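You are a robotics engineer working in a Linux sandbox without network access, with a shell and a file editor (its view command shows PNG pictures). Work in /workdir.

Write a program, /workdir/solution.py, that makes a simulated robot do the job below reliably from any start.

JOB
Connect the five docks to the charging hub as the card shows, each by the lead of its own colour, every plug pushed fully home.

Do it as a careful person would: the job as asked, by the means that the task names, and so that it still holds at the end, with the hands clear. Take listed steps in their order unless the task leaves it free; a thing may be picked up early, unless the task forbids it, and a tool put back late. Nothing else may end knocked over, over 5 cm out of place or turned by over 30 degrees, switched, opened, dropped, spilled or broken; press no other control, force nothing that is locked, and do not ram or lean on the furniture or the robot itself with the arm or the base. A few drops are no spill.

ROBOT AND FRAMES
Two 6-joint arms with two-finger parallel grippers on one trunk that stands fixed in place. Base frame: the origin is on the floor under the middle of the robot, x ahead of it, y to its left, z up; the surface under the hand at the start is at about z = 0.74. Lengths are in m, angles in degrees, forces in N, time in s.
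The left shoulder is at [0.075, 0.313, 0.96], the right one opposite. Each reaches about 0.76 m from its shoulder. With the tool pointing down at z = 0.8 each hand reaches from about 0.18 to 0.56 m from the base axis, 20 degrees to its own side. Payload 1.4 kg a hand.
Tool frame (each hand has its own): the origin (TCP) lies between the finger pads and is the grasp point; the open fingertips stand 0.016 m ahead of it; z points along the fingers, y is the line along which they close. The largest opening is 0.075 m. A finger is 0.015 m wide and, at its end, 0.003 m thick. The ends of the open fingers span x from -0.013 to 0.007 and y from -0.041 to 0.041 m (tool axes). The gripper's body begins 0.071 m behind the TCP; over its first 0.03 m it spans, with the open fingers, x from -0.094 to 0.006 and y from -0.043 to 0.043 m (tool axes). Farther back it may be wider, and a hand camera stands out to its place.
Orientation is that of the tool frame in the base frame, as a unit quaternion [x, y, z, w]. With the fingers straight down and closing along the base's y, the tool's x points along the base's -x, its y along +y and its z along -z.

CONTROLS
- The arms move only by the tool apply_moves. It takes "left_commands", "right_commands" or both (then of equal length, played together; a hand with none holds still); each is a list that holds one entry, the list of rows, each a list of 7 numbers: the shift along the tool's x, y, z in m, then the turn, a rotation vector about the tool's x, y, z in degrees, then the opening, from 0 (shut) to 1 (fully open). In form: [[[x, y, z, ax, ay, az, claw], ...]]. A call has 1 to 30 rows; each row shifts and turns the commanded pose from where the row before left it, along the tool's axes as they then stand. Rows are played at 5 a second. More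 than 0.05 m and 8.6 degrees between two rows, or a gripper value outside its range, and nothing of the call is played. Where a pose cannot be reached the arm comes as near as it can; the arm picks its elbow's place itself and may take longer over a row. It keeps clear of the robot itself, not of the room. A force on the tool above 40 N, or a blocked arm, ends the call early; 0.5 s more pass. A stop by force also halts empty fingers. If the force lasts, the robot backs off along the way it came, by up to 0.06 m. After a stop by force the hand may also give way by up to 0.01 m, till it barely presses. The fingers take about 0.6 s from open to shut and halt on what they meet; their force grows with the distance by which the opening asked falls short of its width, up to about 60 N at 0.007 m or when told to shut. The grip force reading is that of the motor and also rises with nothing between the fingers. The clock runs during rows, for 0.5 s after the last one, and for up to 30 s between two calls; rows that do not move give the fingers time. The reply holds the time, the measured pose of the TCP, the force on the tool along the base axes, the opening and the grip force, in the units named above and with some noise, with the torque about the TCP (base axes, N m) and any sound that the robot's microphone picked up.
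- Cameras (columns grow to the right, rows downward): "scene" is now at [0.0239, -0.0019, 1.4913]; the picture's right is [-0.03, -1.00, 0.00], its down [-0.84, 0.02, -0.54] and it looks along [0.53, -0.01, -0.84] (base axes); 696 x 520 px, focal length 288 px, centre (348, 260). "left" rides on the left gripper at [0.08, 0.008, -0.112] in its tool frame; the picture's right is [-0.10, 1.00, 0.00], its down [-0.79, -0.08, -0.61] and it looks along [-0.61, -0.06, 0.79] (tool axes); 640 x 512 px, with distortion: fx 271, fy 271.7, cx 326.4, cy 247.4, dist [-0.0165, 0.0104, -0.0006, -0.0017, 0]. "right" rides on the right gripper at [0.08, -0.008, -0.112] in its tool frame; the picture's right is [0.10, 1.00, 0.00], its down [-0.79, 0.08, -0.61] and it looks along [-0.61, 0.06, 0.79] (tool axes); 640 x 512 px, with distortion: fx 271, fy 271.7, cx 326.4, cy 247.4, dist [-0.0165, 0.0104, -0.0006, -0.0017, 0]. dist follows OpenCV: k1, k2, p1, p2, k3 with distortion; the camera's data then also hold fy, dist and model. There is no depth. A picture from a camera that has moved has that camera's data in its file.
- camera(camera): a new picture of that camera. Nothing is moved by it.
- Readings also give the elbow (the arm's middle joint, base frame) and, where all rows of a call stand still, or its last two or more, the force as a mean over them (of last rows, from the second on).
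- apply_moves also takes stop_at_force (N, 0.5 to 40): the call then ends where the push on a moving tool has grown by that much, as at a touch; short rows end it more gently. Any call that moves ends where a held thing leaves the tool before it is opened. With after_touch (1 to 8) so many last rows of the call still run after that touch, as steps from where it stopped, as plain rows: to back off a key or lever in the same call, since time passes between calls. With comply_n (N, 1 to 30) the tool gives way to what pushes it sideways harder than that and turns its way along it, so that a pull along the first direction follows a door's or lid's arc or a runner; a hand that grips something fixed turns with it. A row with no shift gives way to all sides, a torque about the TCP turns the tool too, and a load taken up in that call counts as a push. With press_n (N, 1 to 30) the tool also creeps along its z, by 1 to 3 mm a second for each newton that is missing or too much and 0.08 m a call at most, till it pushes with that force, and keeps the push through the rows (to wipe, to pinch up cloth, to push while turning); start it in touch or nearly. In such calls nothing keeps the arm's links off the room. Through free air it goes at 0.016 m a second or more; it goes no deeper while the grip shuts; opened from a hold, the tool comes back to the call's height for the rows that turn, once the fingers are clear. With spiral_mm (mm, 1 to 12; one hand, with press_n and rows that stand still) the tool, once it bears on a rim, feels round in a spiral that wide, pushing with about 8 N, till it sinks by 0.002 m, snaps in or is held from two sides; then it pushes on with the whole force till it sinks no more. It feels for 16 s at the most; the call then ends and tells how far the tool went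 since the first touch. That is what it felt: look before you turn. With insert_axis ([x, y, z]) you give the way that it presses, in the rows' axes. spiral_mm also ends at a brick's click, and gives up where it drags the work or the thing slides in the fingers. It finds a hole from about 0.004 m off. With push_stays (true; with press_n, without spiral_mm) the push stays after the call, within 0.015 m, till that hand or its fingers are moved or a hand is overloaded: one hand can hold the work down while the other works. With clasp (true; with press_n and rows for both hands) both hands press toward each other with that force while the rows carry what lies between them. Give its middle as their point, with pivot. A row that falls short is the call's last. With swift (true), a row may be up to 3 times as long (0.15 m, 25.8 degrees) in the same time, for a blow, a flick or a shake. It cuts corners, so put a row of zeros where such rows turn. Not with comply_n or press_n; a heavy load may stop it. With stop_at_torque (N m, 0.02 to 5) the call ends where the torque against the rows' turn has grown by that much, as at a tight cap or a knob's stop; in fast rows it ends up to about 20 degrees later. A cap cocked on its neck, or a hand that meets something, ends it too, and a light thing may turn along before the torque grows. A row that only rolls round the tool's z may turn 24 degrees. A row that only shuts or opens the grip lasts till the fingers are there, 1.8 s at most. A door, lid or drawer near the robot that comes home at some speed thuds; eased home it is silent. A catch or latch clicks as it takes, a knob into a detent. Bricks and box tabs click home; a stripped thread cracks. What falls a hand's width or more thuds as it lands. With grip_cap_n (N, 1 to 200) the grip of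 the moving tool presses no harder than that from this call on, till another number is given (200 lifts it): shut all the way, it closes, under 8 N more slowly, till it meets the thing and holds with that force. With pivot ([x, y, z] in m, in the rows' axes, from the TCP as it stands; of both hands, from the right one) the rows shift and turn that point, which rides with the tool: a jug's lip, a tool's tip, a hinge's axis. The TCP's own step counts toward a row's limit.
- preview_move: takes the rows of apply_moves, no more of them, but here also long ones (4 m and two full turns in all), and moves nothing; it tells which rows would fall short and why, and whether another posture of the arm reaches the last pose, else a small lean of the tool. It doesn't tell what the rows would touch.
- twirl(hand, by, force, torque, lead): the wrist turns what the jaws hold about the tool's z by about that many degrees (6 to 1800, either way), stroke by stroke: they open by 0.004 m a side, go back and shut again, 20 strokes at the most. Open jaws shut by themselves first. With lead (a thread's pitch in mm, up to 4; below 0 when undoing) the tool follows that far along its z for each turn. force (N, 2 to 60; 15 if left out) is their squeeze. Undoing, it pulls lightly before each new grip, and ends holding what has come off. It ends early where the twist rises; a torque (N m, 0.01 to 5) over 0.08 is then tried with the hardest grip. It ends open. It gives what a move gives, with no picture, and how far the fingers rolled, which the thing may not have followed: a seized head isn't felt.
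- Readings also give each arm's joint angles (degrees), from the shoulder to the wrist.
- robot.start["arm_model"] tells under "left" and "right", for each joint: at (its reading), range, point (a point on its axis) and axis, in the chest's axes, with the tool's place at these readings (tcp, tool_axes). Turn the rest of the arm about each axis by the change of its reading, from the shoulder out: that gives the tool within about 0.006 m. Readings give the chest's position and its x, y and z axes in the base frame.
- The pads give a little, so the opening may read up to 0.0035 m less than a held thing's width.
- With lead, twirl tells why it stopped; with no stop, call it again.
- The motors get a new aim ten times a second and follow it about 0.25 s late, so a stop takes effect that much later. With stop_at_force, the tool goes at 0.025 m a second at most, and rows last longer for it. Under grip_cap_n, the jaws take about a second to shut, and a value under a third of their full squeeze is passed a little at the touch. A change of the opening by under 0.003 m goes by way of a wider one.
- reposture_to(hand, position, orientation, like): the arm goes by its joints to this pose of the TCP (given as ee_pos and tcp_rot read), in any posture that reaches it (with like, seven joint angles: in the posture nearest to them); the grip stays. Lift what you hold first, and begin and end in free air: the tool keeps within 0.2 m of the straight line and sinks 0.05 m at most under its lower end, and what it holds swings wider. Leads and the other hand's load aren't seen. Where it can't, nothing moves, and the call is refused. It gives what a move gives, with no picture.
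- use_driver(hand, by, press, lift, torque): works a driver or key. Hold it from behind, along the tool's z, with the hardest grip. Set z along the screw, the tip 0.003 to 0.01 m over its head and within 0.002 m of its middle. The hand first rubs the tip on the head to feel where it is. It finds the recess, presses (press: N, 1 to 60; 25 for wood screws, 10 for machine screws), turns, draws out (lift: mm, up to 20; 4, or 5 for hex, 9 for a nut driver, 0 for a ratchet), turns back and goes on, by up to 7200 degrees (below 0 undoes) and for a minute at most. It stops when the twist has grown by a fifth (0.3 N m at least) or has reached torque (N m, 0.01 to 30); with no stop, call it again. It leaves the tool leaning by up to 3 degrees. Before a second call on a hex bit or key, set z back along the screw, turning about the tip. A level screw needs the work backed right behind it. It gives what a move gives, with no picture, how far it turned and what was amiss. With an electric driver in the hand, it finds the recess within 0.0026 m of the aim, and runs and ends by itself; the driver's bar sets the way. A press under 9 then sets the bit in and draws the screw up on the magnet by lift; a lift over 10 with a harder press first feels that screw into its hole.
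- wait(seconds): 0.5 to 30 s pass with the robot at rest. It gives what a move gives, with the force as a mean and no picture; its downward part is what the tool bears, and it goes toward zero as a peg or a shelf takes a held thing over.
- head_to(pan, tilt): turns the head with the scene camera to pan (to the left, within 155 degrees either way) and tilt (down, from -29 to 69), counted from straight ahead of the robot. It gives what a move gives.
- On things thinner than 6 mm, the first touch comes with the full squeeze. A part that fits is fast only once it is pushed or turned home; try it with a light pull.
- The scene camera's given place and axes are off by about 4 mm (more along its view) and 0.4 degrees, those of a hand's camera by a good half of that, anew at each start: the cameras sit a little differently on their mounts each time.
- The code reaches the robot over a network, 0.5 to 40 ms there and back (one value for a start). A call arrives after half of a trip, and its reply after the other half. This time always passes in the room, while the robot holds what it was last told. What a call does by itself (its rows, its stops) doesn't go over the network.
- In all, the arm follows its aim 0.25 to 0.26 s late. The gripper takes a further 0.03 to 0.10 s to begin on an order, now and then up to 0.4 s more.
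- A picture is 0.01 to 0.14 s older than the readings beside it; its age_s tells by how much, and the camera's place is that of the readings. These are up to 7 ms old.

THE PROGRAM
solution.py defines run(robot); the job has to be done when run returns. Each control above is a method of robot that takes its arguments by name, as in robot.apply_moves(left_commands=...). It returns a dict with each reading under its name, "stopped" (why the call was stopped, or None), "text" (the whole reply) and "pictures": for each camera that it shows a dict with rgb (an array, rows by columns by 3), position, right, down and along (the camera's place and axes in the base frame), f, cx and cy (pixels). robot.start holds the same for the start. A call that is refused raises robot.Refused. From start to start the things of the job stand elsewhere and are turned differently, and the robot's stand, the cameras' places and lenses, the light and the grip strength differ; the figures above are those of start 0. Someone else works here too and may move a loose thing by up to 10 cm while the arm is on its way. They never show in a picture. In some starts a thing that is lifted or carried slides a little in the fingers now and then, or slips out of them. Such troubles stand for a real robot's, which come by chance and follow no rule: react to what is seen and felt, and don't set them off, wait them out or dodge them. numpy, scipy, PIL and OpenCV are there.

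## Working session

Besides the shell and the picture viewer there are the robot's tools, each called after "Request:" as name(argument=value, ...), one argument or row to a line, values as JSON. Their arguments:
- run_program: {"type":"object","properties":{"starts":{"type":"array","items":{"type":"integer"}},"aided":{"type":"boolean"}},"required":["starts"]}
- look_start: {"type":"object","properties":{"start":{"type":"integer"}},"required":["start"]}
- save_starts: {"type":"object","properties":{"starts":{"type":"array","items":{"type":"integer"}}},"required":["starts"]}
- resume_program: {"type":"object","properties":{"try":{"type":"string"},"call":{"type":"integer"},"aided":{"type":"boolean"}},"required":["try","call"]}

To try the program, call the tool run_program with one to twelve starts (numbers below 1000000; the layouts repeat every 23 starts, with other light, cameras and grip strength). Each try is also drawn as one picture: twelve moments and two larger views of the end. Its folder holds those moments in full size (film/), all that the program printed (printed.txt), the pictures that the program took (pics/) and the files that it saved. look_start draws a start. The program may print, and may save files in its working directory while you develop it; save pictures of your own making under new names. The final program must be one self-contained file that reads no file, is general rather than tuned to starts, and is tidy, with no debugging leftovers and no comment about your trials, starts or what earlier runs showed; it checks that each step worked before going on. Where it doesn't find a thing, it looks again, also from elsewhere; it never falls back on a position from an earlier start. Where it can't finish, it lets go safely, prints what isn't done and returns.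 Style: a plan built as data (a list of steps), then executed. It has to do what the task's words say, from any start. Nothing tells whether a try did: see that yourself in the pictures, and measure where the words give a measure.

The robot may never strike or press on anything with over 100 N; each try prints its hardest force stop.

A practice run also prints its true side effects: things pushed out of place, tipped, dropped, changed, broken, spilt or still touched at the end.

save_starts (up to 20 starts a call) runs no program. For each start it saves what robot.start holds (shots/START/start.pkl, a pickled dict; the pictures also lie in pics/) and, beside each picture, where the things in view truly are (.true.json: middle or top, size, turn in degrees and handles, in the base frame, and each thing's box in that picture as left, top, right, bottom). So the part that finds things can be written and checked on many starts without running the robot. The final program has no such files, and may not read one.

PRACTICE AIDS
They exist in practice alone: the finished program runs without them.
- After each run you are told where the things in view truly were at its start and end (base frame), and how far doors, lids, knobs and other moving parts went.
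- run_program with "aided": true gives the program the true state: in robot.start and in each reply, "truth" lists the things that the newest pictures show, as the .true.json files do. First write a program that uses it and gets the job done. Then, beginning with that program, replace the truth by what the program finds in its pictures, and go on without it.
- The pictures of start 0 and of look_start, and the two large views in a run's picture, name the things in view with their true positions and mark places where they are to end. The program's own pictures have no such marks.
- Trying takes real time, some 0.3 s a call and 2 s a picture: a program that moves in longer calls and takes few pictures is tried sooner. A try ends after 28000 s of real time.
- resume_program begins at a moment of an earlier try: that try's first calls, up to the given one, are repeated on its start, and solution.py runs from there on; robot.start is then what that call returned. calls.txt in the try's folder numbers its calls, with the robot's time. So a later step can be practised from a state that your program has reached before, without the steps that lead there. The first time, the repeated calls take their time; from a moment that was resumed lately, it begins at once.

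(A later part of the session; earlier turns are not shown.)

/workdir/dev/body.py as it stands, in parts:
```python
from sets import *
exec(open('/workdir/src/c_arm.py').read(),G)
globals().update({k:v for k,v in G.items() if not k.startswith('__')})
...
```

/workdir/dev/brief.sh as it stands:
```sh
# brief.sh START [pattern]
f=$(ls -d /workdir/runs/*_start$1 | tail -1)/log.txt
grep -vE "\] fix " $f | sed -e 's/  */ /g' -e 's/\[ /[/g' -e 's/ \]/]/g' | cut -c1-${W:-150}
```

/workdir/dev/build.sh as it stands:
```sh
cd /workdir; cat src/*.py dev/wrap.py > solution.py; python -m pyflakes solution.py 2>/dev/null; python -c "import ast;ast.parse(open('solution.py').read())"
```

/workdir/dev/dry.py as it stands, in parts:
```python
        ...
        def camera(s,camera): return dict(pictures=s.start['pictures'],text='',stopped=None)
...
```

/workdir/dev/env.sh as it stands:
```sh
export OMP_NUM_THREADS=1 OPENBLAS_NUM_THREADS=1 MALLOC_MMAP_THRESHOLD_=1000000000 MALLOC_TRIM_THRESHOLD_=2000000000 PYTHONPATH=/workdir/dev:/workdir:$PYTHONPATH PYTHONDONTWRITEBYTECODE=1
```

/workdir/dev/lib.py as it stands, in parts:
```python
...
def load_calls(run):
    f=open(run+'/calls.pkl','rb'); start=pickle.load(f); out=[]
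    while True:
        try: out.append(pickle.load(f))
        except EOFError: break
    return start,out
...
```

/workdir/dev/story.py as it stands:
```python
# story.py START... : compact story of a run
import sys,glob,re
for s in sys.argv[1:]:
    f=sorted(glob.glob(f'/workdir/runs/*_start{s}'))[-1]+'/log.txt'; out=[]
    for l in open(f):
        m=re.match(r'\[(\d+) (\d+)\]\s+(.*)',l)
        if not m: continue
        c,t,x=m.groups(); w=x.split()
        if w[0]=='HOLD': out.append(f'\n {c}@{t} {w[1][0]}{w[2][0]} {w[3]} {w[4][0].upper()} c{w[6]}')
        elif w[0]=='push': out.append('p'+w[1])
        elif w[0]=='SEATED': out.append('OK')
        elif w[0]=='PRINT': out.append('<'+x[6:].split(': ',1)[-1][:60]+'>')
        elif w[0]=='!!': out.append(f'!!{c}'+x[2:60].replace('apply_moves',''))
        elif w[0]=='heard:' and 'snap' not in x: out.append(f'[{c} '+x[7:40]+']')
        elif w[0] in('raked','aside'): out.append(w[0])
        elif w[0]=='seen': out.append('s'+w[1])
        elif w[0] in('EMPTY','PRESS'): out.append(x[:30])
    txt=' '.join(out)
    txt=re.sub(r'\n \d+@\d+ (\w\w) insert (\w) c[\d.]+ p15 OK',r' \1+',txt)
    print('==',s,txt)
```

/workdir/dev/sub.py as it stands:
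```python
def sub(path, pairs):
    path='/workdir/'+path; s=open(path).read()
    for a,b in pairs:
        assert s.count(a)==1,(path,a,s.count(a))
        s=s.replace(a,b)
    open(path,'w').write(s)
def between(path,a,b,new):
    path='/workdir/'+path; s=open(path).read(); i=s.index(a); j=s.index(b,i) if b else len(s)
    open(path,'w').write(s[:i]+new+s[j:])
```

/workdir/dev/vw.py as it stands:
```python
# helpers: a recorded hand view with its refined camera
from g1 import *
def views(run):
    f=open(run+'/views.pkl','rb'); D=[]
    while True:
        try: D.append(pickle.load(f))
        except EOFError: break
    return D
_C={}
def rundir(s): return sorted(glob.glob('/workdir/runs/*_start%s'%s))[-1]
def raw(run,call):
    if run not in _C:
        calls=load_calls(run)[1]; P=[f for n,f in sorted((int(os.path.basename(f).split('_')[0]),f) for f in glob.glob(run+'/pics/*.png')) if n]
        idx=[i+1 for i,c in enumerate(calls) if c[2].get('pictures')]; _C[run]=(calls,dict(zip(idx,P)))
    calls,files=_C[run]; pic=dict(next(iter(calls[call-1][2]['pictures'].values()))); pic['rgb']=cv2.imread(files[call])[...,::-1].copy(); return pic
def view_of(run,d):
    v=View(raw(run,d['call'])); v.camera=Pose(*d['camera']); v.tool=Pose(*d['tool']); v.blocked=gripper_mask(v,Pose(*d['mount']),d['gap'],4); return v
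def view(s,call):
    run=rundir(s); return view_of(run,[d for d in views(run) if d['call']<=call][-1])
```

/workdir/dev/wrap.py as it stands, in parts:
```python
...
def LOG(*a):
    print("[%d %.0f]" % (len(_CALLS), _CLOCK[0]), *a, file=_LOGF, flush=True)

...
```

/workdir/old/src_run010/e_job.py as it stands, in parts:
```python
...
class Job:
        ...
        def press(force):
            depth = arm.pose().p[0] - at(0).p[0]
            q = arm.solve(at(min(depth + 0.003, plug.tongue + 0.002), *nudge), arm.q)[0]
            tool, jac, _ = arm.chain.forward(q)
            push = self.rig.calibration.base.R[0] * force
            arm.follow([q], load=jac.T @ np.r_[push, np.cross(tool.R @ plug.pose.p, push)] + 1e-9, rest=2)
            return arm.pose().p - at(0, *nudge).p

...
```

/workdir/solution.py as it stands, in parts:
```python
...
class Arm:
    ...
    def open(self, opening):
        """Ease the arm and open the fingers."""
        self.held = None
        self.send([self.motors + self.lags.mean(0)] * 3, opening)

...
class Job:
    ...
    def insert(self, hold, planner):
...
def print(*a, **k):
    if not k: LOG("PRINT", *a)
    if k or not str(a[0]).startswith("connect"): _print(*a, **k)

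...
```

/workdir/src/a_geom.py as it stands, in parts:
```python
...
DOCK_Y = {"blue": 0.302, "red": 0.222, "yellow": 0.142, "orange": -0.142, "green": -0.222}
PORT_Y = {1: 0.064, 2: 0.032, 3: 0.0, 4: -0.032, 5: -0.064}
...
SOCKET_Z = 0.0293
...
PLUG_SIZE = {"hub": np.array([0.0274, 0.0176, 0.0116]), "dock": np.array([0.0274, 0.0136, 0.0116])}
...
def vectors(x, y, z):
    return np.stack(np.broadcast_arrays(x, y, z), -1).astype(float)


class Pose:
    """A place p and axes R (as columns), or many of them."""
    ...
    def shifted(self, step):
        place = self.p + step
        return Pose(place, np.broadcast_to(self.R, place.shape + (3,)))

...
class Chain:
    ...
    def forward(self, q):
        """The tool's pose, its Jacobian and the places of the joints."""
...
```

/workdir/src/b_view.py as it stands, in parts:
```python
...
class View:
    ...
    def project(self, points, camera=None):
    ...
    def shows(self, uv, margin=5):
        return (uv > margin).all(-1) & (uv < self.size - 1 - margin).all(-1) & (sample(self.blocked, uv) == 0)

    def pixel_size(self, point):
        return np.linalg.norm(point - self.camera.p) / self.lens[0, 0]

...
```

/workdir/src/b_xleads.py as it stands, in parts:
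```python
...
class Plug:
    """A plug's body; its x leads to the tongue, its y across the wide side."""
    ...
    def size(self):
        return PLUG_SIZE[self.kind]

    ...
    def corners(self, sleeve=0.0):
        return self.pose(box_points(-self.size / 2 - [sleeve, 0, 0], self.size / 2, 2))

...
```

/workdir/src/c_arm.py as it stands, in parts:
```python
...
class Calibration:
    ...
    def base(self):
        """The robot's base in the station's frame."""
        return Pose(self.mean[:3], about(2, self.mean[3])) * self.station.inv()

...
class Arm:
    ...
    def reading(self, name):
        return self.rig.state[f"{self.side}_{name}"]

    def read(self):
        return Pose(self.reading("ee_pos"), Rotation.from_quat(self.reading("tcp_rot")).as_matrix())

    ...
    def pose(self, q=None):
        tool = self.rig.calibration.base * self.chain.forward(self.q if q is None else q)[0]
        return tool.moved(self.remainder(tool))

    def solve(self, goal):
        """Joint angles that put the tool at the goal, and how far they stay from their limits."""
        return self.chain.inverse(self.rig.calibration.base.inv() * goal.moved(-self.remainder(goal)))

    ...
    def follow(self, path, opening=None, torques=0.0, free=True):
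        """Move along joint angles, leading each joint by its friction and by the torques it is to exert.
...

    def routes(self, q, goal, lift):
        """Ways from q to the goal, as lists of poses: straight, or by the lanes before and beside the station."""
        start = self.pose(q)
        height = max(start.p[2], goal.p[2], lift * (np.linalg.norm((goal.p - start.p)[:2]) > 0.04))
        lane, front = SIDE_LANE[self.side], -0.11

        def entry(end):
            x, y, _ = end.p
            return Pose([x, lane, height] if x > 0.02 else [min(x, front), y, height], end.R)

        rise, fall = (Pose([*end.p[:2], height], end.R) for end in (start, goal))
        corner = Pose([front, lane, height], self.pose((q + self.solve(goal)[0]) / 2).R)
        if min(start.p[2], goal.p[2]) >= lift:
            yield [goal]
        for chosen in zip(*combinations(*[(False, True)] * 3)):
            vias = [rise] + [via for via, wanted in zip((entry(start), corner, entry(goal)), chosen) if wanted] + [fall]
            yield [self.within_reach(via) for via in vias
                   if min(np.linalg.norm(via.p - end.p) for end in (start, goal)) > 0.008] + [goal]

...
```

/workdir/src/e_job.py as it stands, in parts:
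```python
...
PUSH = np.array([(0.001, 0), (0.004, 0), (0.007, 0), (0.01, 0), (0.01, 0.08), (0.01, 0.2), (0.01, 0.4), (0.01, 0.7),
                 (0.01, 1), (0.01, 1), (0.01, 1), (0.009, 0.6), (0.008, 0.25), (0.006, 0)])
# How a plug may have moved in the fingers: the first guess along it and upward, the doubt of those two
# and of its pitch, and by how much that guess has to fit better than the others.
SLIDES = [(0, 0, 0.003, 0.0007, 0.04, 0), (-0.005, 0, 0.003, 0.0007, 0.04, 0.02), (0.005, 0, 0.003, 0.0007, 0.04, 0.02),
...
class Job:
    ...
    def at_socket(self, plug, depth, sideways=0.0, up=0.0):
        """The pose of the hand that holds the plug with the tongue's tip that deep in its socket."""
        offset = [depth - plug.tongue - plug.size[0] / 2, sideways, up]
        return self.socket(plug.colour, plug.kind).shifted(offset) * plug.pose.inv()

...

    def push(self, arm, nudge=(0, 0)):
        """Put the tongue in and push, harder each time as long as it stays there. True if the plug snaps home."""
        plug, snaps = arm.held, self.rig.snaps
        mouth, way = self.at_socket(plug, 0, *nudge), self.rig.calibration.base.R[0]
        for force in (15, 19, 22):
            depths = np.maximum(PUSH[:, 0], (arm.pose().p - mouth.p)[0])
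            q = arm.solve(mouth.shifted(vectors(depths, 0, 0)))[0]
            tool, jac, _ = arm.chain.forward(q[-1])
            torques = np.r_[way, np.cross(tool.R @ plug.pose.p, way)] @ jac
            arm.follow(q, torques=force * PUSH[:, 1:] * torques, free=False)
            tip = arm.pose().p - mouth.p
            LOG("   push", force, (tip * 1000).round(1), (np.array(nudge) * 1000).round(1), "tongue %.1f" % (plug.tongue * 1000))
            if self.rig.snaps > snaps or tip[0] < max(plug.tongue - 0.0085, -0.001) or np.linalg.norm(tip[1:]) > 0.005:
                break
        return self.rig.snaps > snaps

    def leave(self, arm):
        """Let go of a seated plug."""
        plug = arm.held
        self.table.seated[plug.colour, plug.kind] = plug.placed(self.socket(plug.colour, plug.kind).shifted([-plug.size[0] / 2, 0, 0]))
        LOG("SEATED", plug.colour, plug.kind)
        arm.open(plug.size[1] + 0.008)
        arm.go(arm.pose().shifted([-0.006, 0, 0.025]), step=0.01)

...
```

```bash
cd /workdir/dev && . ./env.sh && cat > sd1.py <<'EOF'
# crops of a seated plug in all later hand views
from vw import *
import sys
s,colour,kind,first=sys.argv[1],sys.argv[2],sys.argv[3],int(sys.argv[4]); run=rundir(s); ims=[]
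PORTS={'blue':2,'red':1,'yellow':4,'green':5,'orange':3}
p=np.array([0,PORT_Y[PORTS[colour]] if kind=='hub' else DOCK_Y[colour],SOCKET_Z]); size=PLUG_SIZE[kind]
for d in views(run):
    if d['call']<first: continue
    v=view_of(run,d); uv=v.project(p-[0.012,0,0])
    if not v.shows(uv[None],15)[0]: continue
    k=int(0.035/v.pixel_size(p)); z=300/(2*k); M=np.array([[-z,0,150+z*uv[0]],[0,-z,150+z*uv[1]]])
    im=cv2.warpAffine(raw(run,d['call'])['rgb'][...,::-1],M,(300,300),flags=cv2.INTER_CUBIC)
    for c in v.project(Plug(colour,kind,Pose(p-[size[0]/2,0,0])).corners()): cv2.circle(im,tuple(np.round(M@np.r_[c,1]).astype(int)),1,(255,0,255),-1)
    cv2.putText(im,'%d %s'%(d['call'],d['fixed']),(3,14),0,0.5,(255,0,255),1); ims.append(im)
ims=ims[:12]
while len(ims)%4: ims.append(0*ims[0])
cv2.imwrite('v.png',np.vstack([np.hstack(ims[i:i+4]) for i in range(0,len(ims),4)]))
EOF
python sd1.py 215 green dock 199
```

```text
(no output)
```

View /workdir/dev/v.png

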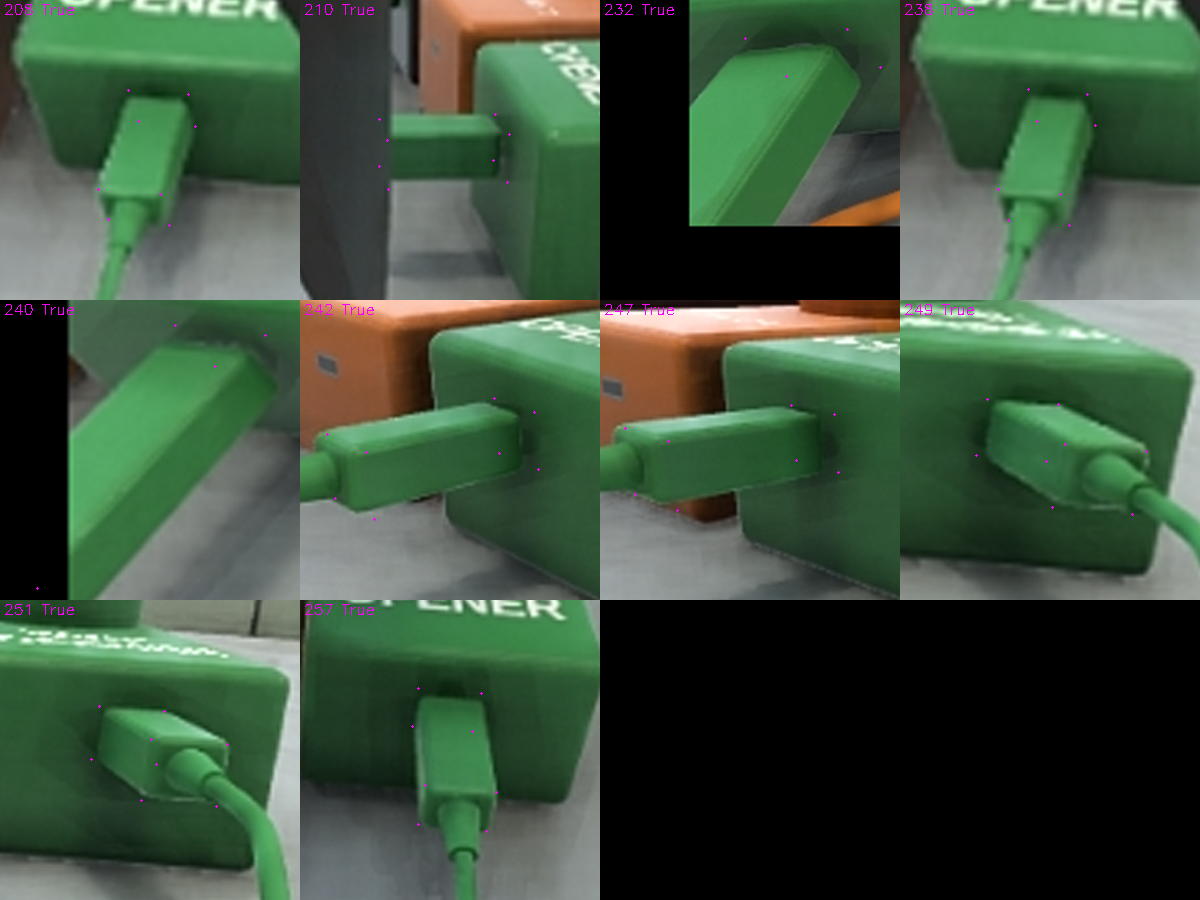

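```bash
cd /workdir/dev && . ./env.sh && grep -h "SEATED green dock" ../runs/024_start212/log.txt; python sd1.py 212 green dock 205; cat truth.py | head -30; cat pushes.py | head; ls ../runs/024_start215/pics/*.json | head -3; grep -n "snap" ../runs/024_start215/calls.txt | head -3; sed -n 196,201p ../runs/024_start215/calls.txt | cut -c1-200
```

```text
[209 406] SEATED green dock
import json, glob, numpy as np
def things(n):
    out={}
    for f in sorted(glob.glob(f'/workdir/shots/{n%23}/pics/*.true.json')):
        for t in json.load(open(f))['things']: out[t['name']]=t
    return out
def origin(n):
    T=things(n); ys={'cordless salt mill':0.302,'cordless pepper mill':0.222,'cordless milk whisk':0.142,'cordless flashlight':-0.142,'cordless wine opener':-0.222}
    for k,t in T.items():
        for kk,y in ys.items():
            if k.split()[-2:]==kk.split()[-2:]: return np.array([t['centre'][0]-0.079,t['centre'][1]-y,0.74])
TONG={'blue':0.0065,'red':0.0065,'orange':0.0065,'yellow':0.0105,'green':0.0105}
def plugs(n):
    o=origin(n); out={}
    for k,t in things(n).items():
        if k.endswith('plug'):
            c,kind,_=k.split(); yaw=np.radians(t['yaw']+90); f=np.array([np.cos(yaw),np.sin(yaw),0])
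            out[c,kind]=(np.array(t['centre'])-o-f*(0.0095 if kind=='hub' else TONG[c])/2,(yaw+np.pi)%(2*np.pi)-np.pi)
    return out
if __name__=='__main__':
    for n in range(23):
        o=origin(n); P=plugs(n); s=f'{n:2d} o{o[0]:.2f},{o[1]:+.2f} '
        for c in ('yellow','blue','red','green','orange'):
            s+=f'|{c[0]}'
            for k in('hub','dock'):
                if (c,k) in P:
                    p,y=P[c,k]; sh=np.array([0.075,0.313 if c in('yellow','blue','red') else -0.313]); r=np.linalg.norm((p+o)[:2]-sh)
                    s+=f' {p[0]*100:3.0f},{p[1]*100:3.0f}'+(f' a{np.degrees(y):4.0f}' if k=='hub' else '')+f' r{r*100:.0f}'
                else: s+='     -     '
        print(s)
import sys,re,numpy as np
def nums(l): return [float(x) for x in re.findall(r'-?\d+\.?\d*',l[l.index('[',2):l.index(']',l.index('[',2))])]
for r in sys.argv[1:]:
    print(r); cur=''; what=''
    for l in open(r+'/log.txt'):
        w=l.split()
        if len(w)<2: continue
        if w[1]=='hold': what=f'{w[2][0]}{w[3][0]} {w[5][0]} t{l.split("tilt ")[1].split()[0]}'
        if w[1]=='held': held=f'f{w[3]} fr{l.split("front ")[1].split()[0]} rz{w[-1]}'
        if w[1]=='front': fr='(%.1f,%.1f)'%tuple(nums(l)[1:]); cur=''
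../runs/024_start215/pics/000_left.json
../runs/024_start215/pics/000_right.json
../runs/024_start215/pics/000_scene.json
196 349.2 s camera
197 350.7 s apply_moves
198 354.5 s apply_moves
199 355.6 s apply_moves
200 357.1 s apply_moves
201 363.1 s apply_moves
```

View /workdir/dev/v.png

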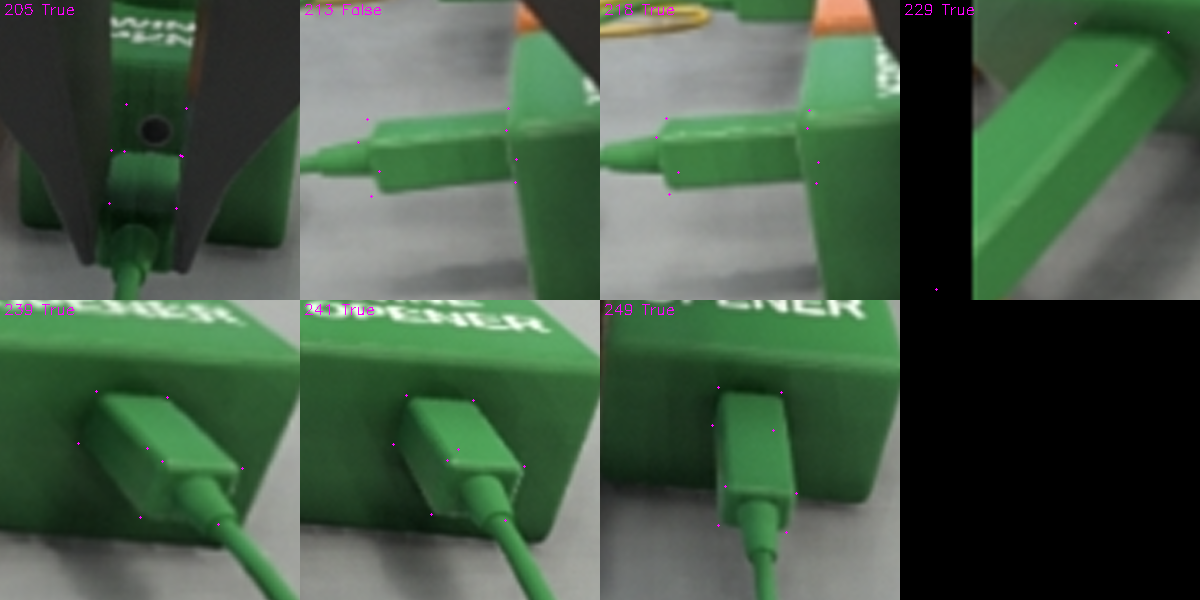

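```bash
cd /workdir && . dev/env.sh && python - <<'EOF'
import sys; sys.path.insert(0,'dev')
from lib import *
start,calls=load_calls('runs/024_start215')
seq=[(n,kw) for n,kw,_ in calls[197:208]]
for i,(n,kw,r) in enumerate(calls[196:200]): print(197+i,n,r.get('right_ee_pos'),r.get('right_contact_force'),r.get('right_finger_gap'))
open('solution.py','w').write('''
SEQ=%r
def run(robot):
    for i,(n,kw) in enumerate(SEQ):
        r=getattr(robot,n)(**kw)
        heard=[l for l in r["text"].splitlines() if l.startswith("heard")]
        if n=="apply_moves":
            for cam in ("right","scene"):
                t=[t for t in robot.camera(camera=cam)["truth"] if t["name"]=="green dock plug"]
                if t: break
            print(198+i,heard,t and {k:v for k,v in t[0].items() if k in("centre","yaw","size")})
'''%seq)
EOF
head -c 600 shots/0/pics/000_scene.true.json
```

```text
197 apply_moves [0.4374, -0.2921, 0.7777] [-2.2, 0.1, 1.7] 0.013
198 apply_moves [0.4523, -0.2905, 0.7785] [3.7, -0.2, -1.9] 0.013
199 apply_moves [0.4523, -0.2906, 0.7787] [1.4, 0.4, -0.6] 0.0219
200 apply_moves [0.446, -0.2913, 0.801] [1.7, -0.6, -1.4] 0.0219
{"time_s": 0.0, "things": [{"name": "blue charging lead", "centre": [0.569, 0.474, 0.742], "corners": [[0.616, 0.4, 0.746], [0.605, 0.54, 0.742], [0.523, 0.536, 0.742], [0.533, 0.394, 0.746]], "top_z": 0.746, "box": [172, 232, 223, 259]}, {"name": "blue hub plug", "centre": [0.534, 0.367, 0.746], "size": [0.018, 0.012, 0.037], "yaw": -176.0, "tilt": 90, "foot_top_z": [0.74, 0.752], "box": [219, 249, 235, 256]}, {"name": "blue dock plug", "centre": [0.618, 0.374, 0.746], "size": [0.014, 0.012, 0.034], "yaw": -176.0, "tilt": 90, "foot_top_z": [0.74, 0.752], "box": [223, 229, 237, 234]}, {"name":
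```

Request:
resume_program(
  try="024_start215",
  call=197,
  aided=true,
)

```text
start 215: the program ran to its end; ended at 377 s after 20 calls; force stops 0; side effects: none; picture: runs/025_start215/film.png
truly, at the start (base frame, m): blue charging lead middle [0.353, 0.318, 0.742]; blue hub plug middle [0.334, 0.207, 0.746], turned -168.0 degrees; blue dock plug middle [0.415, 0.226, 0.746], turned -168.0 degrees; red charging lead middle [0.675, 0.437, 0.742]; red hub plug middle [0.647, 0.328, 0.746], turned -172.0 degrees; red dock plug middle [0.73, 0.341, 0.746], turned -172.0 degrees; yellow charging lead middle [0.426, 0.414, 0.743]; yellow hub plug middle [0.385, 0.309, 0.746], turned -180.0 degrees; yellow dock plug middle [0.469, 0.31, 0.746], turned -179.0 degrees; green charging lead middle [0.361, -0.44, 0.742]; green hub plug middle [0.353, -0.328, 0.746], turned -18.0 degrees; green dock plug middle [0.433, -0.353, 0.746], turned -18.0 degrees; orange charging lead middle [0.684, -0.364, 0.742]; orange hub plug middle [0.673, -0.252, 0.746], turned -16.0 degrees; orange dock plug middle [0.753, -0.277, 0.746], turned -16.0 degrees; cordless flashlight middle [0.559, -0.212, 0.854], turned -90.0 degrees
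truly, at the end (base frame, m): blue charging lead middle [0.381, 0.094, 0.748]; blue hub plug middle [0.47, -0.038, 0.77], turned -92.0 degrees; blue dock plug middle [0.469, 0.231, 0.77], turned -89.0 degrees; red charging lead middle [0.369, 0.102, 0.751]; red hub plug middle [0.47, -0.006, 0.77], turned -91.0 degrees; red dock plug middle [0.469, 0.152, 0.77], turned -90.0 degrees; yellow charging lead middle [0.363, -0.01, 0.753]; yellow hub plug middle [0.47, -0.102, 0.77], turned -91.0 degrees; yellow dock plug middle [0.471, 0.072, 0.77], turned -90.0 degrees; green charging lead middle [0.362, -0.215, 0.749]; green hub plug middle [0.47, -0.134, 0.77], turned -89.0 degrees; green dock plug middle [0.466, -0.292, 0.77], turned -90.0 degrees; orange charging lead middle [0.518, -0.434, 0.742]; orange hub plug middle [0.466, -0.371, 0.746], turned -23.0 degrees; orange dock plug middle [0.71, -0.304, 0.746], turned -50.0 degrees; cordless wine opener middle [0.559, -0.292, 0.875], turned -90.0 degrees
198 [] {'centre': [0.466, -0.292, 0.77], 'size': [0.014, 0.012, 0.038], 'yaw': -90.0}
199 [] {'centre': [0.466, -0.292, 0.77], 'size': [0.014, 0.012, 0.038], 'yaw': -90.0}
200 [] {'centre': [0.466, -0.292, 0.77], 'size': [0.014, 0.012, 0.038], 'yaw': -90.0}
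201 [] {'centre': [0.466, -0.292, 0.77], 'size': [0.014, 0.012, 0.038], 'yaw': -90.0}
203 [] {'centre': [0.466, -0.292, 0.77], 'size': [0.014, 0.012, 0.038], 'yaw': -90.0}
204 [] {'centre': [0.466, -0.292, 0.77], 'size': [0.014, 0.012, 0.038], 'yaw': -90.0}
205 [] {'centre': [0.466, -0.292, 0.77], 'size': [0.014, 0.012, 0.038], 'yaw': -90.0}
206 [] {'centre': [0.466, -0.292, 0.77], 'size': [0.014, 0.012, 0.038], 'yaw': -90.0}
207 [] {'centre': [0.466, -0.292, 0.77], 'size': [0.014, 0.012, 0.038], 'yaw': -90.0}
```

```bash
cd /workdir && . dev/env.sh && mv runs/025_start215 runs/025_exp215 && cat > /tmp/ed.py <<'EOF'
import sys; sys.path.insert(0,'dev')
from sub import sub, between
s=open('src/e_job.py').read()
i=s.index('    def push(self'); j=s.index('    def leave(')
s=s[:i]+'''    def push(self, arm, nudge=(0, 0)):
        """Put the tongue in and push, harder each time as long as it stays there. True if the plug snaps home."""
        plug, snaps = arm.held, self.rig.snaps
        mouth = self.at_socket(plug, 0, *nudge)
        for force in (15, 19, 22):
            depths = np.maximum(PUSH[:, 0], (arm.pose().p - mouth.p)[0])
            arm.press(mouth.shifted(vectors(depths, 0, 0)), force * PUSH[:, 1])
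            tip = arm.pose().p - mouth.p
            LOG("   push", force, (tip * 1000).round(1), (np.array(nudge) * 1000).round(1), "tongue %.1f" % (plug.tongue * 1000))
            if self.rig.snaps > snaps:
                # The catch takes a little before the end of the way, so the plug gets one more press.
                arm.press(arm.pose().shifted(vectors(np.full(len(LAST_PRESS), 0.002), 0, 0)), force * LAST_PRESS)
                LOG("   home", ((arm.pose().p - mouth.p - tip) * 1000).round(1), arm.reading("contact_force"))
                return True
            if tip[0] < max(plug.tongue - 0.0085, -0.001) or np.linalg.norm(tip[1:]) > 0.005:
                break
        return False

'''+s[j:]
open('src/e_job.py','w').write(s)
sub('src/e_job.py',[('''(0.008, 0.25), (0.006, 0)])
''','''(0.008, 0.25), (0.006, 0)])
LAST_PRESS = np.array([0.2, 0.5, 0.8, 1, 1, 1, 0.6, 0.25, 0.1])
''')])
sub('src/c_arm.py',[('''    def routes(self''','''    def press(self, poses, forces):
        """Go through the poses, at each pushing the held plug toward the station with that force."""
        path, way = self.solve(poses)[0], self.rig.calibration.base.R[0]
        tool, jac, _ = self.chain.forward(path[-1])
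        self.follow(path, torques=np.outer(forces, np.r_[way, np.cross(tool.R @ self.held.pose.p, way)] @ jac), free=False)

    def routes(self''')])
EOF
python /tmp/ed.py; sh dev/build.sh; W=190 sh dev/brief.sh 217 | awk -F'[][ ]' '$2>=58 && $2<=64' | cut -c1-190
```

```text
[58 114] hover insert yd93(-41,382,z5,a-78) yh90(-125,369,z6,a-82) [-2.8841 -1.0869 -0.9862]
[58 114] HOLD yellow hub insert left cost 0.6 [-0.1269 0.3813 0.0185] tilt 25 heading -82 None
[59 118] close [0.9 -0. 0.2]
[60 119] down 0.004 [-0.6 0.1 -0.] [-0.2, 1.5, 7.4]
[61 120] !! apply_moves stopped in row 1 (left hand): the force on the tool passed its limit a []
[62 121] took gap 17.2 [-5.1306 -1.1048 1.3463] height 2.4 plug z 6.3
[64 123] held 2 fit 0.43 [10.2 0.1 0.4] [0.2 0.1 -0.3] front -3.7 rear z -6.4 | free 0.32 [1.2 0.1 -0.1]
[64 123] vias False 1
```

Request:
run_program(
  starts=[215,211,221,225],
)

```text
start 215: the program ran to its end; ended at 517 s after 271 calls; force stops 0; side effects: none; picture: runs/026_start215/film.png
truly, at the start (base frame, m): blue charging lead middle [0.353, 0.318, 0.742]; blue hub plug middle [0.334, 0.207, 0.746], turned -168.0 degrees; blue dock plug middle [0.415, 0.226, 0.746], turned -168.0 degrees; red charging lead middle [0.675, 0.437, 0.742]; red hub plug middle [0.647, 0.328, 0.746], turned -172.0 degrees; red dock plug middle [0.73, 0.341, 0.746], turned -172.0 degrees; yellow charging lead middle [0.426, 0.414, 0.743]; yellow hub plug middle [0.385, 0.309, 0.746], turned -180.0 degrees; yellow dock plug middle [0.469, 0.31, 0.746], turned -179.0 degrees; green charging lead middle [0.361, -0.44, 0.742]; green hub plug middle [0.353, -0.328, 0.746], turned -18.0 degrees; green dock plug middle [0.433, -0.353, 0.746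], turned -18.0 degrees; orange charging lead middle [0.684, -0.364, 0.742]; orange hub plug middle [0.673, -0.252, 0.746], turned -16.0 degrees; orange dock plug middle [0.753, -0.277, 0.746], turned -16.0 degrees; cordless flashlight middle [0.559, -0.212, 0.854], turned -90.0 degrees
truly, at the end (base frame, m): blue charging lead middle [0.375, 0.098, 0.748]; blue hub plug middle [0.47, -0.038, 0.77], turned -90.0 degrees; blue dock plug middle [0.469, 0.232, 0.77], turned -88.0 degrees; red charging lead middle [0.371, 0.1, 0.751]; red hub plug middle [0.47, -0.006, 0.77], turned -90.0 degrees; red dock plug middle [0.469, 0.152, 0.77], turned -90.0 degrees; yellow charging lead middle [0.363, -0.009, 0.753]; yellow hub plug middle [0.47, -0.101, 0.77], turned -93.0 degrees; yellow dock plug middle [0.471, 0.072, 0.77], turned -90.0 degrees; green charging lead middle [0.375, -0.195, 0.749]; green hub plug middle [0.47, -0.134, 0.77], turned -90.0 degrees; green dock plug middle [0.471, -0.292, 0.77], turned -90.0 degrees; orange charging lead middle [0.37, -0.174, 0.751]; orange hub plug middle [0.47, -0.07, 0.77], turned -90.0 degrees; orange dock plug middle [0.469, -0.212, 0.77], turned -90.0 degrees; cordless wine opener middle [0.559, -0.292, 0.875], turned -90.0 degrees
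Not connected: nothing

start 211: the program ran to its end; ended at 574 s after 291 calls; force stops 0; side effects: none; picture: runs/026_start211/film.png
truly, at the start (base frame, m): blue charging lead middle [0.401, 0.316, 0.746]; blue hub plug middle [0.333, 0.194, 0.746], turned -158.0 degrees; blue dock plug middle [0.41, 0.227, 0.746], turned -158.0 degrees; red charging lead middle [0.72, 0.4, 0.742]; red hub plug middle [0.695, 0.291, 0.746], turned -171.0 degrees; yellow charging lead middle [0.392, 0.361, 0.742]; yellow hub plug middle [0.367, 0.252, 0.746], turned -171.0 degrees; yellow dock plug middle [0.45, 0.265, 0.746], turned -171.0 degrees; green charging lead middle [0.421, -0.483, 0.742]; green hub plug middle [0.361, -0.388, 0.746], turned 10.0 degrees; green dock plug middle [0.444, -0.373, 0.746], turned 10.0 degrees; orange charging lead middle [0.579, -0.509, 0.742]; orange hub plug middle [0.549, -0.401, 0.746], turned -6.0 degrees; orange dock plug middle [0.633, -0.411, 0.746], turned -6.0 degrees; cordless pepper mill middle [0.559, 0.152, 0.862], turned -90.0 degrees; cordless salt mill middle [0.559, 0.232, 0.862], turned -90.0 degrees
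truly, at the end (base frame, m): blue charging lead middle [0.386, 0.039, 0.749]; blue hub plug middle [0.47, -0.039, 0.77], turned -89.0 degrees; blue dock plug middle [0.469, 0.232, 0.77], turned -90.0 degrees; red charging lead middle [0.361, 0.109, 0.75]; red hub plug middle [0.47, -0.006, 0.77], turned -90.0 degrees; red dock plug middle [0.469, 0.152, 0.77], turned -90.0 degrees; yellow charging lead middle [0.368, -0.001, 0.751]; yellow hub plug middle [0.47, -0.102, 0.77], turned -90.0 degrees; yellow dock plug middle [0.471, 0.072, 0.77], turned -90.0 degrees; green charging lead middle [0.381, -0.196, 0.747]; green hub plug middle [0.469, -0.134, 0.769], turned -89.0 degrees; green dock plug middle [0.47, -0.292, 0.769], turned -90.0 degrees; orange charging lead middle [0.366, -0.188, 0.754]; orange hub plug middle [0.47, -0.07, 0.77], turned -89.0 degrees; orange dock plug middle [0.469, -0.212, 0.77], turned -90.0 degrees; cordless wine opener middle [0.559, -0.292, 0.875], turned -90.0 degrees
Not connected: nothing

start 221: the program ran to its end; ended at 497 s after 256 calls; force stops 0; side effects: none; picture: runs/026_start221/film.png
truly, at the start (base frame, m): blue charging lead middle [0.41, 0.295, 0.745]; blue hub plug middle [0.321, 0.194, 0.746], turned -174.0 degrees; blue dock plug middle [0.404, 0.204, 0.746], turned -174.0 degrees; red charging lead middle [0.689, 0.395, 0.742]; red hub plug middle [0.644, 0.292, 0.746], turned 178.0 degrees; red dock plug middle [0.728, 0.291, 0.746], turned 178.0 degrees; yellow charging lead middle [0.331, 0.364, 0.742]; yellow hub plug middle [0.338, 0.253, 0.746], turned -155.0 degrees; yellow dock plug middle [0.414, 0.288, 0.746], turned -155.0 degrees; green charging lead middle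 [0.348, -0.44, 0.742]; green hub plug middle [0.323, -0.331, 0.746], turned -9.0 degrees; green dock plug middle [0.406, -0.344, 0.746], turned -9.0 degrees; orange charging lead middle [0.633, -0.478, 0.742]; orange hub plug middle [0.606, -0.369, 0.746], turned -8.0 degrees; cordless flashlight middle [0.559, -0.212, 0.854], turned -90.0 degrees; cordless wine opener middle [0.559, -0.292, 0.875], turned -90.0 degrees
truly, at the end (base frame, m): blue charging lead middle [0.381, 0.143, 0.749]; blue hub plug middle [0.47, -0.038, 0.77], turned -90.0 degrees; blue dock plug middle [0.469, 0.231, 0.77], turned -89.0 degrees; red charging lead middle [0.359, 0.108, 0.75]; red hub plug middle [0.47, -0.006, 0.77], turned -90.0 degrees; red dock plug middle [0.469, 0.152, 0.77], turned -90.0 degrees; yellow charging lead middle [0.366, -0.021, 0.748]; yellow hub plug middle [0.47, -0.102, 0.77], turned -90.0 degrees; yellow dock plug middle [0.471, 0.072, 0.77], turned -90.0 degrees; green charging lead middle [0.369, -0.207, 0.749]; green hub plug middle [0.47, -0.134, 0.77], turned -90.0 degrees; green dock plug middle [0.471, -0.292, 0.77], turned -90.0 degrees; orange charging lead middle [0.369, -0.182, 0.751]; orange hub plug middle [0.47, -0.07, 0.77], turned -88.0 degrees; orange dock plug middle [0.469, -0.212, 0.77], turned -90.0 degrees; cordless wine opener middle [0.559, -0.292, 0.875], turned -90.0 degrees
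Not connected: nothing

start 225: the program ran to its end; ended at 529 s after 274 calls; force stops 0; side effects: none; picture: runs/026_start225/film.png
truly, at the start (base frame, m): blue charging lead middle [0.502, 0.327, 0.742]; blue hub plug middle [0.447, 0.229, 0.746], turned 172.0 degrees; blue dock plug middle [0.53, 0.219, 0.746], turned 172.0 degrees; red charging lead middle [0.654, 0.33, 0.742]; red hub plug middle [0.615, 0.225, 0.746], turned -179.0 degrees; red dock plug middle [0.699, 0.229, 0.746], turned -179.0 degrees; yellow charging lead middle [0.406, 0.172, 0.743]; yellow hub plug middle [0.366, 0.091, 0.746], turned 149.0 degrees; yellow dock plug middle [0.438, 0.047, 0.746], turned 149.0 degrees; green charging lead middle [0.421, -0.561, 0.742]; green hub plug middle [0.4, -0.45, 0.746], turned -11.0 degrees; green dock plug middle [0.482, -0.467, 0.746], turned -11.0 degrees; orange charging lead middle [0.612, -0.618, 0.742]; orange hub plug middle [0.544, -0.528, 0.746], turned 15.0 degrees; orange dock plug middle [0.626, -0.507, 0.746], turned 15.0 degrees; cordless wine opener middle [0.559, -0.392, 0.875], turned -90.0 degrees
truly, at the end (base frame, m): blue charging lead middle [0.378, -0.02, 0.75]; blue hub plug middle [0.47, -0.138, 0.77], turned -91.0 degrees; blue dock plug middle [0.469, 0.132, 0.77], turned -89.0 degrees; red charging lead middle [0.373, 0.015, 0.749]; red hub plug middle [0.47, -0.106, 0.77], turned -90.0 degrees; red dock plug middle [0.469, 0.052, 0.77], turned -90.0 degrees; yellow charging lead middle [0.373, -0.151, 0.749]; yellow hub plug middle [0.47, -0.202, 0.77], turned -90.0 degrees; yellow dock plug middle [0.471, -0.028, 0.77], turned -90.0 degrees; green charging lead middle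 [0.371, -0.308, 0.749]; green hub plug middle [0.47, -0.234, 0.77], turned -90.0 degrees; green dock plug middle [0.471, -0.392, 0.77], turned -90.0 degrees; orange charging lead middle [0.37, -0.27, 0.75]; orange hub plug middle [0.47, -0.17, 0.77], turned -89.0 degrees; orange dock plug middle [0.469, -0.312, 0.77], turned -91.0 degrees; cordless wine opener middle [0.559, -0.392, 0.875], turned -90.0 degrees
Not connected: nothing
```

```bash
cd /workdir/dev && . ./env.sh && python story.py 215 211 221 225 | cut -c1-700; for s in 215 211 221 225; do sh brief.sh $s | grep "\] home\|SEATED" | sed 's/.*\] home//; s/.*SEATED//' | paste - - | awk '{printf "%s; ", $0}'; echo; done
```

```text
== 215 s4 s3 s1 s0  bh+ s0  bd+ 
 64@129 yh insert L c1.5 !!70  stopped in row 10 (left hand): the held thing <the left arm stopped short: stopped in row 10 (left hand): t> s2  yh+ s0 s1 s2  yd+  rh+ s1  rd+  gh+ s3  gd+ 
 208@391 oh rake R c4.7 raked s3 s4  oh+ s4 
 237@451 od rake R c4.7 raked s3 s4  od+ <nothing>
== 211 s4 s3 s1 s0  bh+ s0  bd+  yh+ s0 
 91@175 yd rake R c5.8 raked s5 
 99@203 yd rake R c4.5 raked s5  yd+ 
 132@277 rh rake L c4.5 raked s1 s0 
 147@308 rh shift L c3.0  rh+ s1  rd+  gh+ s3  gd+  oh+ s4  od+ <nothing>
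== 221 s4 s3 s1 s0  bh+ s0  bd+  yh+ s0  yd+  rh+ s1  rd+  gh+ s3  gd+ s4 s4 
 204@401 oh insert R c1.7 p15 p15 OK s4  od+ <nothing>
== 225 s4 s3 s1 s0 
 23@55 yh shift L c3.0  yh+ s2  yd+  bh+ s1 
 93@193 bd insert L c2.3 <it sits badly in the fingers> aside  bd+  rh+ s1  rd+  gh+ s3 s4  gd+ 
 206@398 oh rake R c3.8 raked s3 
 216@421 oh shift R c3.3  oh+ s4  od+ <nothing>
 [0.9 1. 0.1] [-3.9, 2.1, 1.0]	 blue hub;  [0.4 -0.8 0.1] [-5.2, 1.5, 2.1]	 blue dock;  [0.8 0.8 -0.2] [-2.5, 0.9, 1.2]	 yellow hub;  [0.5 1. -0.] [-4.4, 1.3, 1.1]	 yellow dock;  [1. 1.1 -0.1] [-3.7, 0.6, -0.4]	 red hub;  [0.6 0.3 -0.2] [-7.6, 0.9, 3.8]	 red dock;  [1.4 -0.5 0.5] [-3.4, -0.4, -0.3]	 green hub;  [0.8 0.4 0.8] [-4.6, 0.3, 1.1]	 green dock;  [1.1 -0.8 0.2] [-3.8, -1.4, 1.6]	 orange hub;  [0.9 -0.4 0.8] [-7.0, -0.2, 5.8]	 orange dock; 
 [0.8 0.6 -0.4] [-3.6, 1.9, 1.0]	 blue hub;  [0.2 2.7 -0.2] [-2.1, -0.2, -0.6]	 blue dock;  [0.5 0.7 -0.5] [-3.5, 1.3, 3.7]	 yellow hub;  [0.7 -0.7 -0.1] [-3.0, -1.2, 1.2]	 yellow dock;  [0.5 0.8 -0.5] [-3.9, 1.2, 0.8]	 red hub;  [0.7 0.4 0.1] [-4.8, 0.7, 1.8]	 red dock;  [0.8 -0.2 0.7] [-5.2, -1.0, 1.9]	 green hub;  [0.9 -1. 0.5] [-4.0, 1.0, 2.1]	 green dock;  [0.9 -0.7 0.1] [-4.7, -0.8, 3.9]	 orange hub;  [0.6 0. -0.1] [-4.9, 0.2, -0.1]	 orange dock; 
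 [0.8 1.3 -0.5] [-4.7, 1.2, 2.3]	 blue hub;  [0.2 -1.1 0.3] [-4.4, -0.2, 3.9]	 blue dock;  [1.6 0.5 -0.7] [-0.9, -0.8, 1.3]	 yellow hub;  [0.8 1.6 -0.] [-5.1, 1.2, 1.7]	 yellow dock;  [1. 1.1 -0.2] [-4.2, 1.4, 1.4]	 red hub;  [0.9 1. -0.1] [-3.8, -0.3, 1.9]	 red dock;  [0.9 -0.9 -0.2] [-3.8, -0.8, 1.3]	 green hub;  [0. -0.7 -0.7] [-5.2, -0.2, 3.4]	 green dock;  [0.8 -0.5 -0.1] [-4.5, -1.3, 1.5]	 orange hub;  [0.6 -0.6 0.3] [-4.8, -0.4, 1.3]	 orange dock; 
 [0.8 -0.4 0.5] [-4.6, -1.0, 2.0]	 yellow hub;  [0.9 1.4 -0.5] [-4.6, 1.5, 0.0]	 yellow dock;  [1.5 0.9 -0.1] [-2.7, -0.6, 2.1]	 blue hub;  [0.6 1.2 -0.1] [-5.3, 1.0, 2.4]	 blue dock;  [1. 1.5 -0.2] [-4.2, 1.1, 1.8]	 red hub;  [0.9 0.9 0.4] [-4.6, 1.6, 2.1]	 red dock;  [0.6 0.3 0.3] [-4.1, 1.3, 3.1]	 green hub;  [0.8 1.5 0.2] [-4.1, 0.6, 0.0]	 green dock;  [0.8 -0.7 0.5] [-4.3, -0.3, 1.1]	 orange hub;  [0.9 0.6 0.3] [-4.2, 0.1, 1.3]	 orange dock; 
```

```bash
cd /workdir/dev && . ./env.sh && W=190 sh brief.sh 211 | awk -F'[][ ]' '$2>=196' | grep -v "close \|down \|hover\|seen" | cut -c1-130; python - <<'EOF'
from lib import *
s,c=load_calls('../runs/026_start211')
for i,(n,kw,r) in enumerate(c):
    if i>=236 and n=='apply_moves' and 'right_commands' in kw: print(i+1,len(kw['right_commands'][0]),np.round(r['right_ee_pos'],3),r['right_contact_force'],end=' | ')
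EOF
python show.py 0.6 3 - 211:240 211:246 211:252 211:262 211:274 f11
```

```text
[196 396] held 0 fit 0.68 [0.4 0.1 -0.1] [-0.1 0.2 -0.2] front 6.2 rear z -6.1 | free 0.67 [0.5 0.1 -0.2]
[200 404] heard: snap
[200 404] push 15 [3.7 -1.1 -0.4] [0.6 1.2] tongue 6.5
[201 407] home [0.7 0.4 0.1] [-4.8, 0.7, 1.8]
[201 407] SEATED red dock
[206 418] HOLD green hub insert right cost 1.7 [-0.1182 -0.3353 0.0185] tilt 25 heading 81 None
[209 425] took gap 17.2 [-2.4147 -0.7825 -0.2555] height 0.7 plug z 6.1
[211 426] held 0 fit 0.72 [1.7 0.4 -0.1] [-0.2 -0.7 0.5] front 3.1 rear z -5.5 | free 0.69 [2.1 0.4 -0.4]
[211 426] vias False 1
[213 432] held 0 fit 0.63 [-4. -0.5 -1.1] [0. -1. -0.2] front 7.2 rear z -4.2 | free 0.74 [-2.5 -0.3 -3.]
[217 439] heard: snap
[217 439] push 15 [4.3 -0.5 -0.9] [0.3 1.2] tongue 9.5
[218 442] home [0.8 -0.2 0.7] [-5.2, -1.0, 1.9]
[218 442] SEATED green hub
[224 452] HOLD green dock insert right cost 0.4 [-0.0428 -0.2986 0.0184] tilt 30 heading 9 None
[227 458] took gap 12.9 [-1.5639 -0.568 -1.6815] height -0.7 plug z 5.1
[229 459] held 0 fit 0.58 [-0.7 0.2 -0.2] [0.4 0.4 -0.5] front 5.0 rear z -5.7 | free 0.60 [0.2 0.2 -0.6]
[229 459] vias False 0
[231 462] held 0 fit 0.45 [0.1 0.2 0.1] [0.1 0.5 -0.6] front 4.9 rear z -5.9 | free 0.46 [-0.4 0.2 0.3]
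[237 472] heard: snap
[237 472] push 15 [9.8 -0.2 -2.6] [0. 1.2] tongue 10.5
[238 475] home [0.9 -1. 0.5] [-4.0, 1.0, 2.1]
[238 475] SEATED green dock
[242 483] HOLD orange hub insert right cost 0.1 [0.0707 -0.3484 0.0185] tilt 25 heading 84 None
[245 490] took gap 16.9 [-2.6889 -0.5429 -1.7683] height -0.8 plug z 5.3
[247 491] held 0 fit 0.79 [-0.7 0.1 0.5] [-0.1 -0.3 -0.1] front 5.9 rear z -6.3 | free 0.79 [-1.2 0. 0.8]
[247 491] vias False 1
[250 500] held 0 fit 0.74 [0. -0.1 0.2] [0.1 -1.3 -0.3] front 5.9 rear z -6.1 | free 0.74 [-0.4 -0.1 0.4]
[254 507] heard: snap
[254 507] push 15 [7.8 -0.3 0.] [0.7 1.2] tongue 9.5
[255 510] home [0.9 -0.7 0.1] [-4.7, -0.8, 3.9]
[255 510] SEATED orange hub
[261 522] HOLD orange dock insert right cost 0.4 [0.1279 -0.3381 0.0184] tilt 30 heading 4 None
[269 534] took gap 13.1 [0.2095 -1.8799 -1.2963] height -0.3 plug z 5.9
[271 536] held 0 fit 0.79 [0.1 -0.2 -0.2] [-0. 1.3 -0.6] front 5.9 rear z -5.9 | free 0.83 [0.7 -0.2 -0.3]
[271 536] vias False 1
[274 543] held 0 fit 0.67 [0.7 0.2 0.] [0.2 -0.2 0.2] front 5.3 rear z -5.9 | free 0.69 [0.5 0.2 0.1]
[280 554] heard: snap
[280 554] push 15 [5. -0.2 -0.4] [0.3 1.2] tongue 6.5
[281 557] home [0.6 0. -0.1] [-4.9, 0.2, -0.1]
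[281 557] SEATED orange dock
[291 574] PRINT Not connected: nothing
[291 574] real 1333 cpu 83
237 16 [ 0.451 -0.294  0.781] [4.3, 0.3, -2.2] | 238 12 [ 0.451 -0.293  0.781] [-4.0, 1.0, 2.1] | 239 3 [ 0.454 -0.293  0.783] [0.8, 0.0, 0.1] | 240 5 [ 0.45  -0.292  0.808] [1.5, 0.1, -1.8] | 241 23 [ 0.542 -0.418  0.791] [0.3, -1.2, 0.6] | 243 6 [ 0.546 -0.425  0.766] [0.4, 0.1, 0.5] | 244 4 [ 0.546 -0.422  0.758] [-0.7, -0.7, 3.8] | 245 3 [ 0.545 -0.422  0.758] [0.6, -1.2, 5.6] | 246 5 [ 0.547 -0.422  0.78 ] [-0.7, 0.7, -1.3] | 248 30 [ 0.366 -0.08   0.799] [-1.9, -1.0, -0.7] | 249 5 [ 0.404 -0.069  0.797] [-2.1, -0.8, -0.1] | 251 5 [ 0.424 -0.068  0.782] [-2.1, -1.1, -0.2] | 253 4 [ 0.437 -0.068  0.784] [-2.3, -1.1, -0.1] | 254 16 [ 0.45  -0.065  0.785] [3.3, 1.5, -0.9] | 255 12 [ 0.452 -0.068  0.784] [-4.7, -0.8, 3.9] | 256 3 [ 0.454 -0.066  0.784] [2.0, 1.2, 0.1] | 257 5 [ 0.446 -0.065  0.808] [0.7, 0.8, -0.6] | 258 21 [ 0.516 -0.473  0.902] [-3.4, 1.1, -0.6] | 260 8 [ 0.601 -0.408  0.794] [0.1, 0.0, 0.9] | 262 6 [ 0.601 -0.413  0.761] [0.7, 0.7, 0.7] | 263 3 [ 0.608 -0.409  0.784] [0.2, 0.1, -0.7] | 264 3 [ 0.603 -0.412  0.762] [-1.4, 0.0, 1.1] | 265 3 [ 0.61  -0.408  0.783] [-0.1, -0.2, -1.2] | 266 4 [ 0.605 -0.416  0.764] [0.8, 0.2, 0.9] | 267 4 [ 0.606 -0.413  0.759] [-1.6, -0.5, 2.9] | 268 4 [ 0.606 -0.413  0.759] [-3.1, -1.0, 4.8] | 269 3 [ 0.607 -0.413  0.759] [-1.8, 0.2, 2.9] | 270 5 [ 0.603 -0.411  0.78 ] [0.4, -0.3, -1.5] | 272 30 [ 0.393 -0.159  0.801] [0.4, -0.7, 0.8] | 273 1 [ 0.392 -0.159  0.801] [1.3, 0.3, 0.2] | 275 8 [ 0.425 -0.212  0.779] [-2.3, -0.7, 1.0] | 277 4 [ 0.437 -0.213  0.78 ] [-1.7, -0.3, 0.3] | 278 2 [ 0.43  -0.209  0.784] [1.6, 0.3, -2.2] | 279 3 [ 0.439 -0.21   0.783] [-1.6, -0.6, 0.1] | 280 16 [ 0.451 -0.211  0.783] [2.0, 0.8, -1.9] | 281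 12 [ 0.451 -0.212  0.782] [-4.9, 0.2, -0.1] | 282 3 [ 0.454 -0.21   0.784] [0.0, 0.1, -0.8] | 283 5 [ 0.445 -0.209  0.808] [1.1, -1.0, -0.9] | 284 6 [ 0.44  -0.251  0.841] [-2.1, 0.0, -0.1] | 286 10 [ 0.437 -0.068  0.841] [-3.3, -1.4, -0.5] | 288 11 [0.435 0.156 0.844] [-3.0, -4.5, -0.2] | 291 24 [ 0.243 -0.424  1.   ] [-1.4, 0.6, -0.6] | 
```

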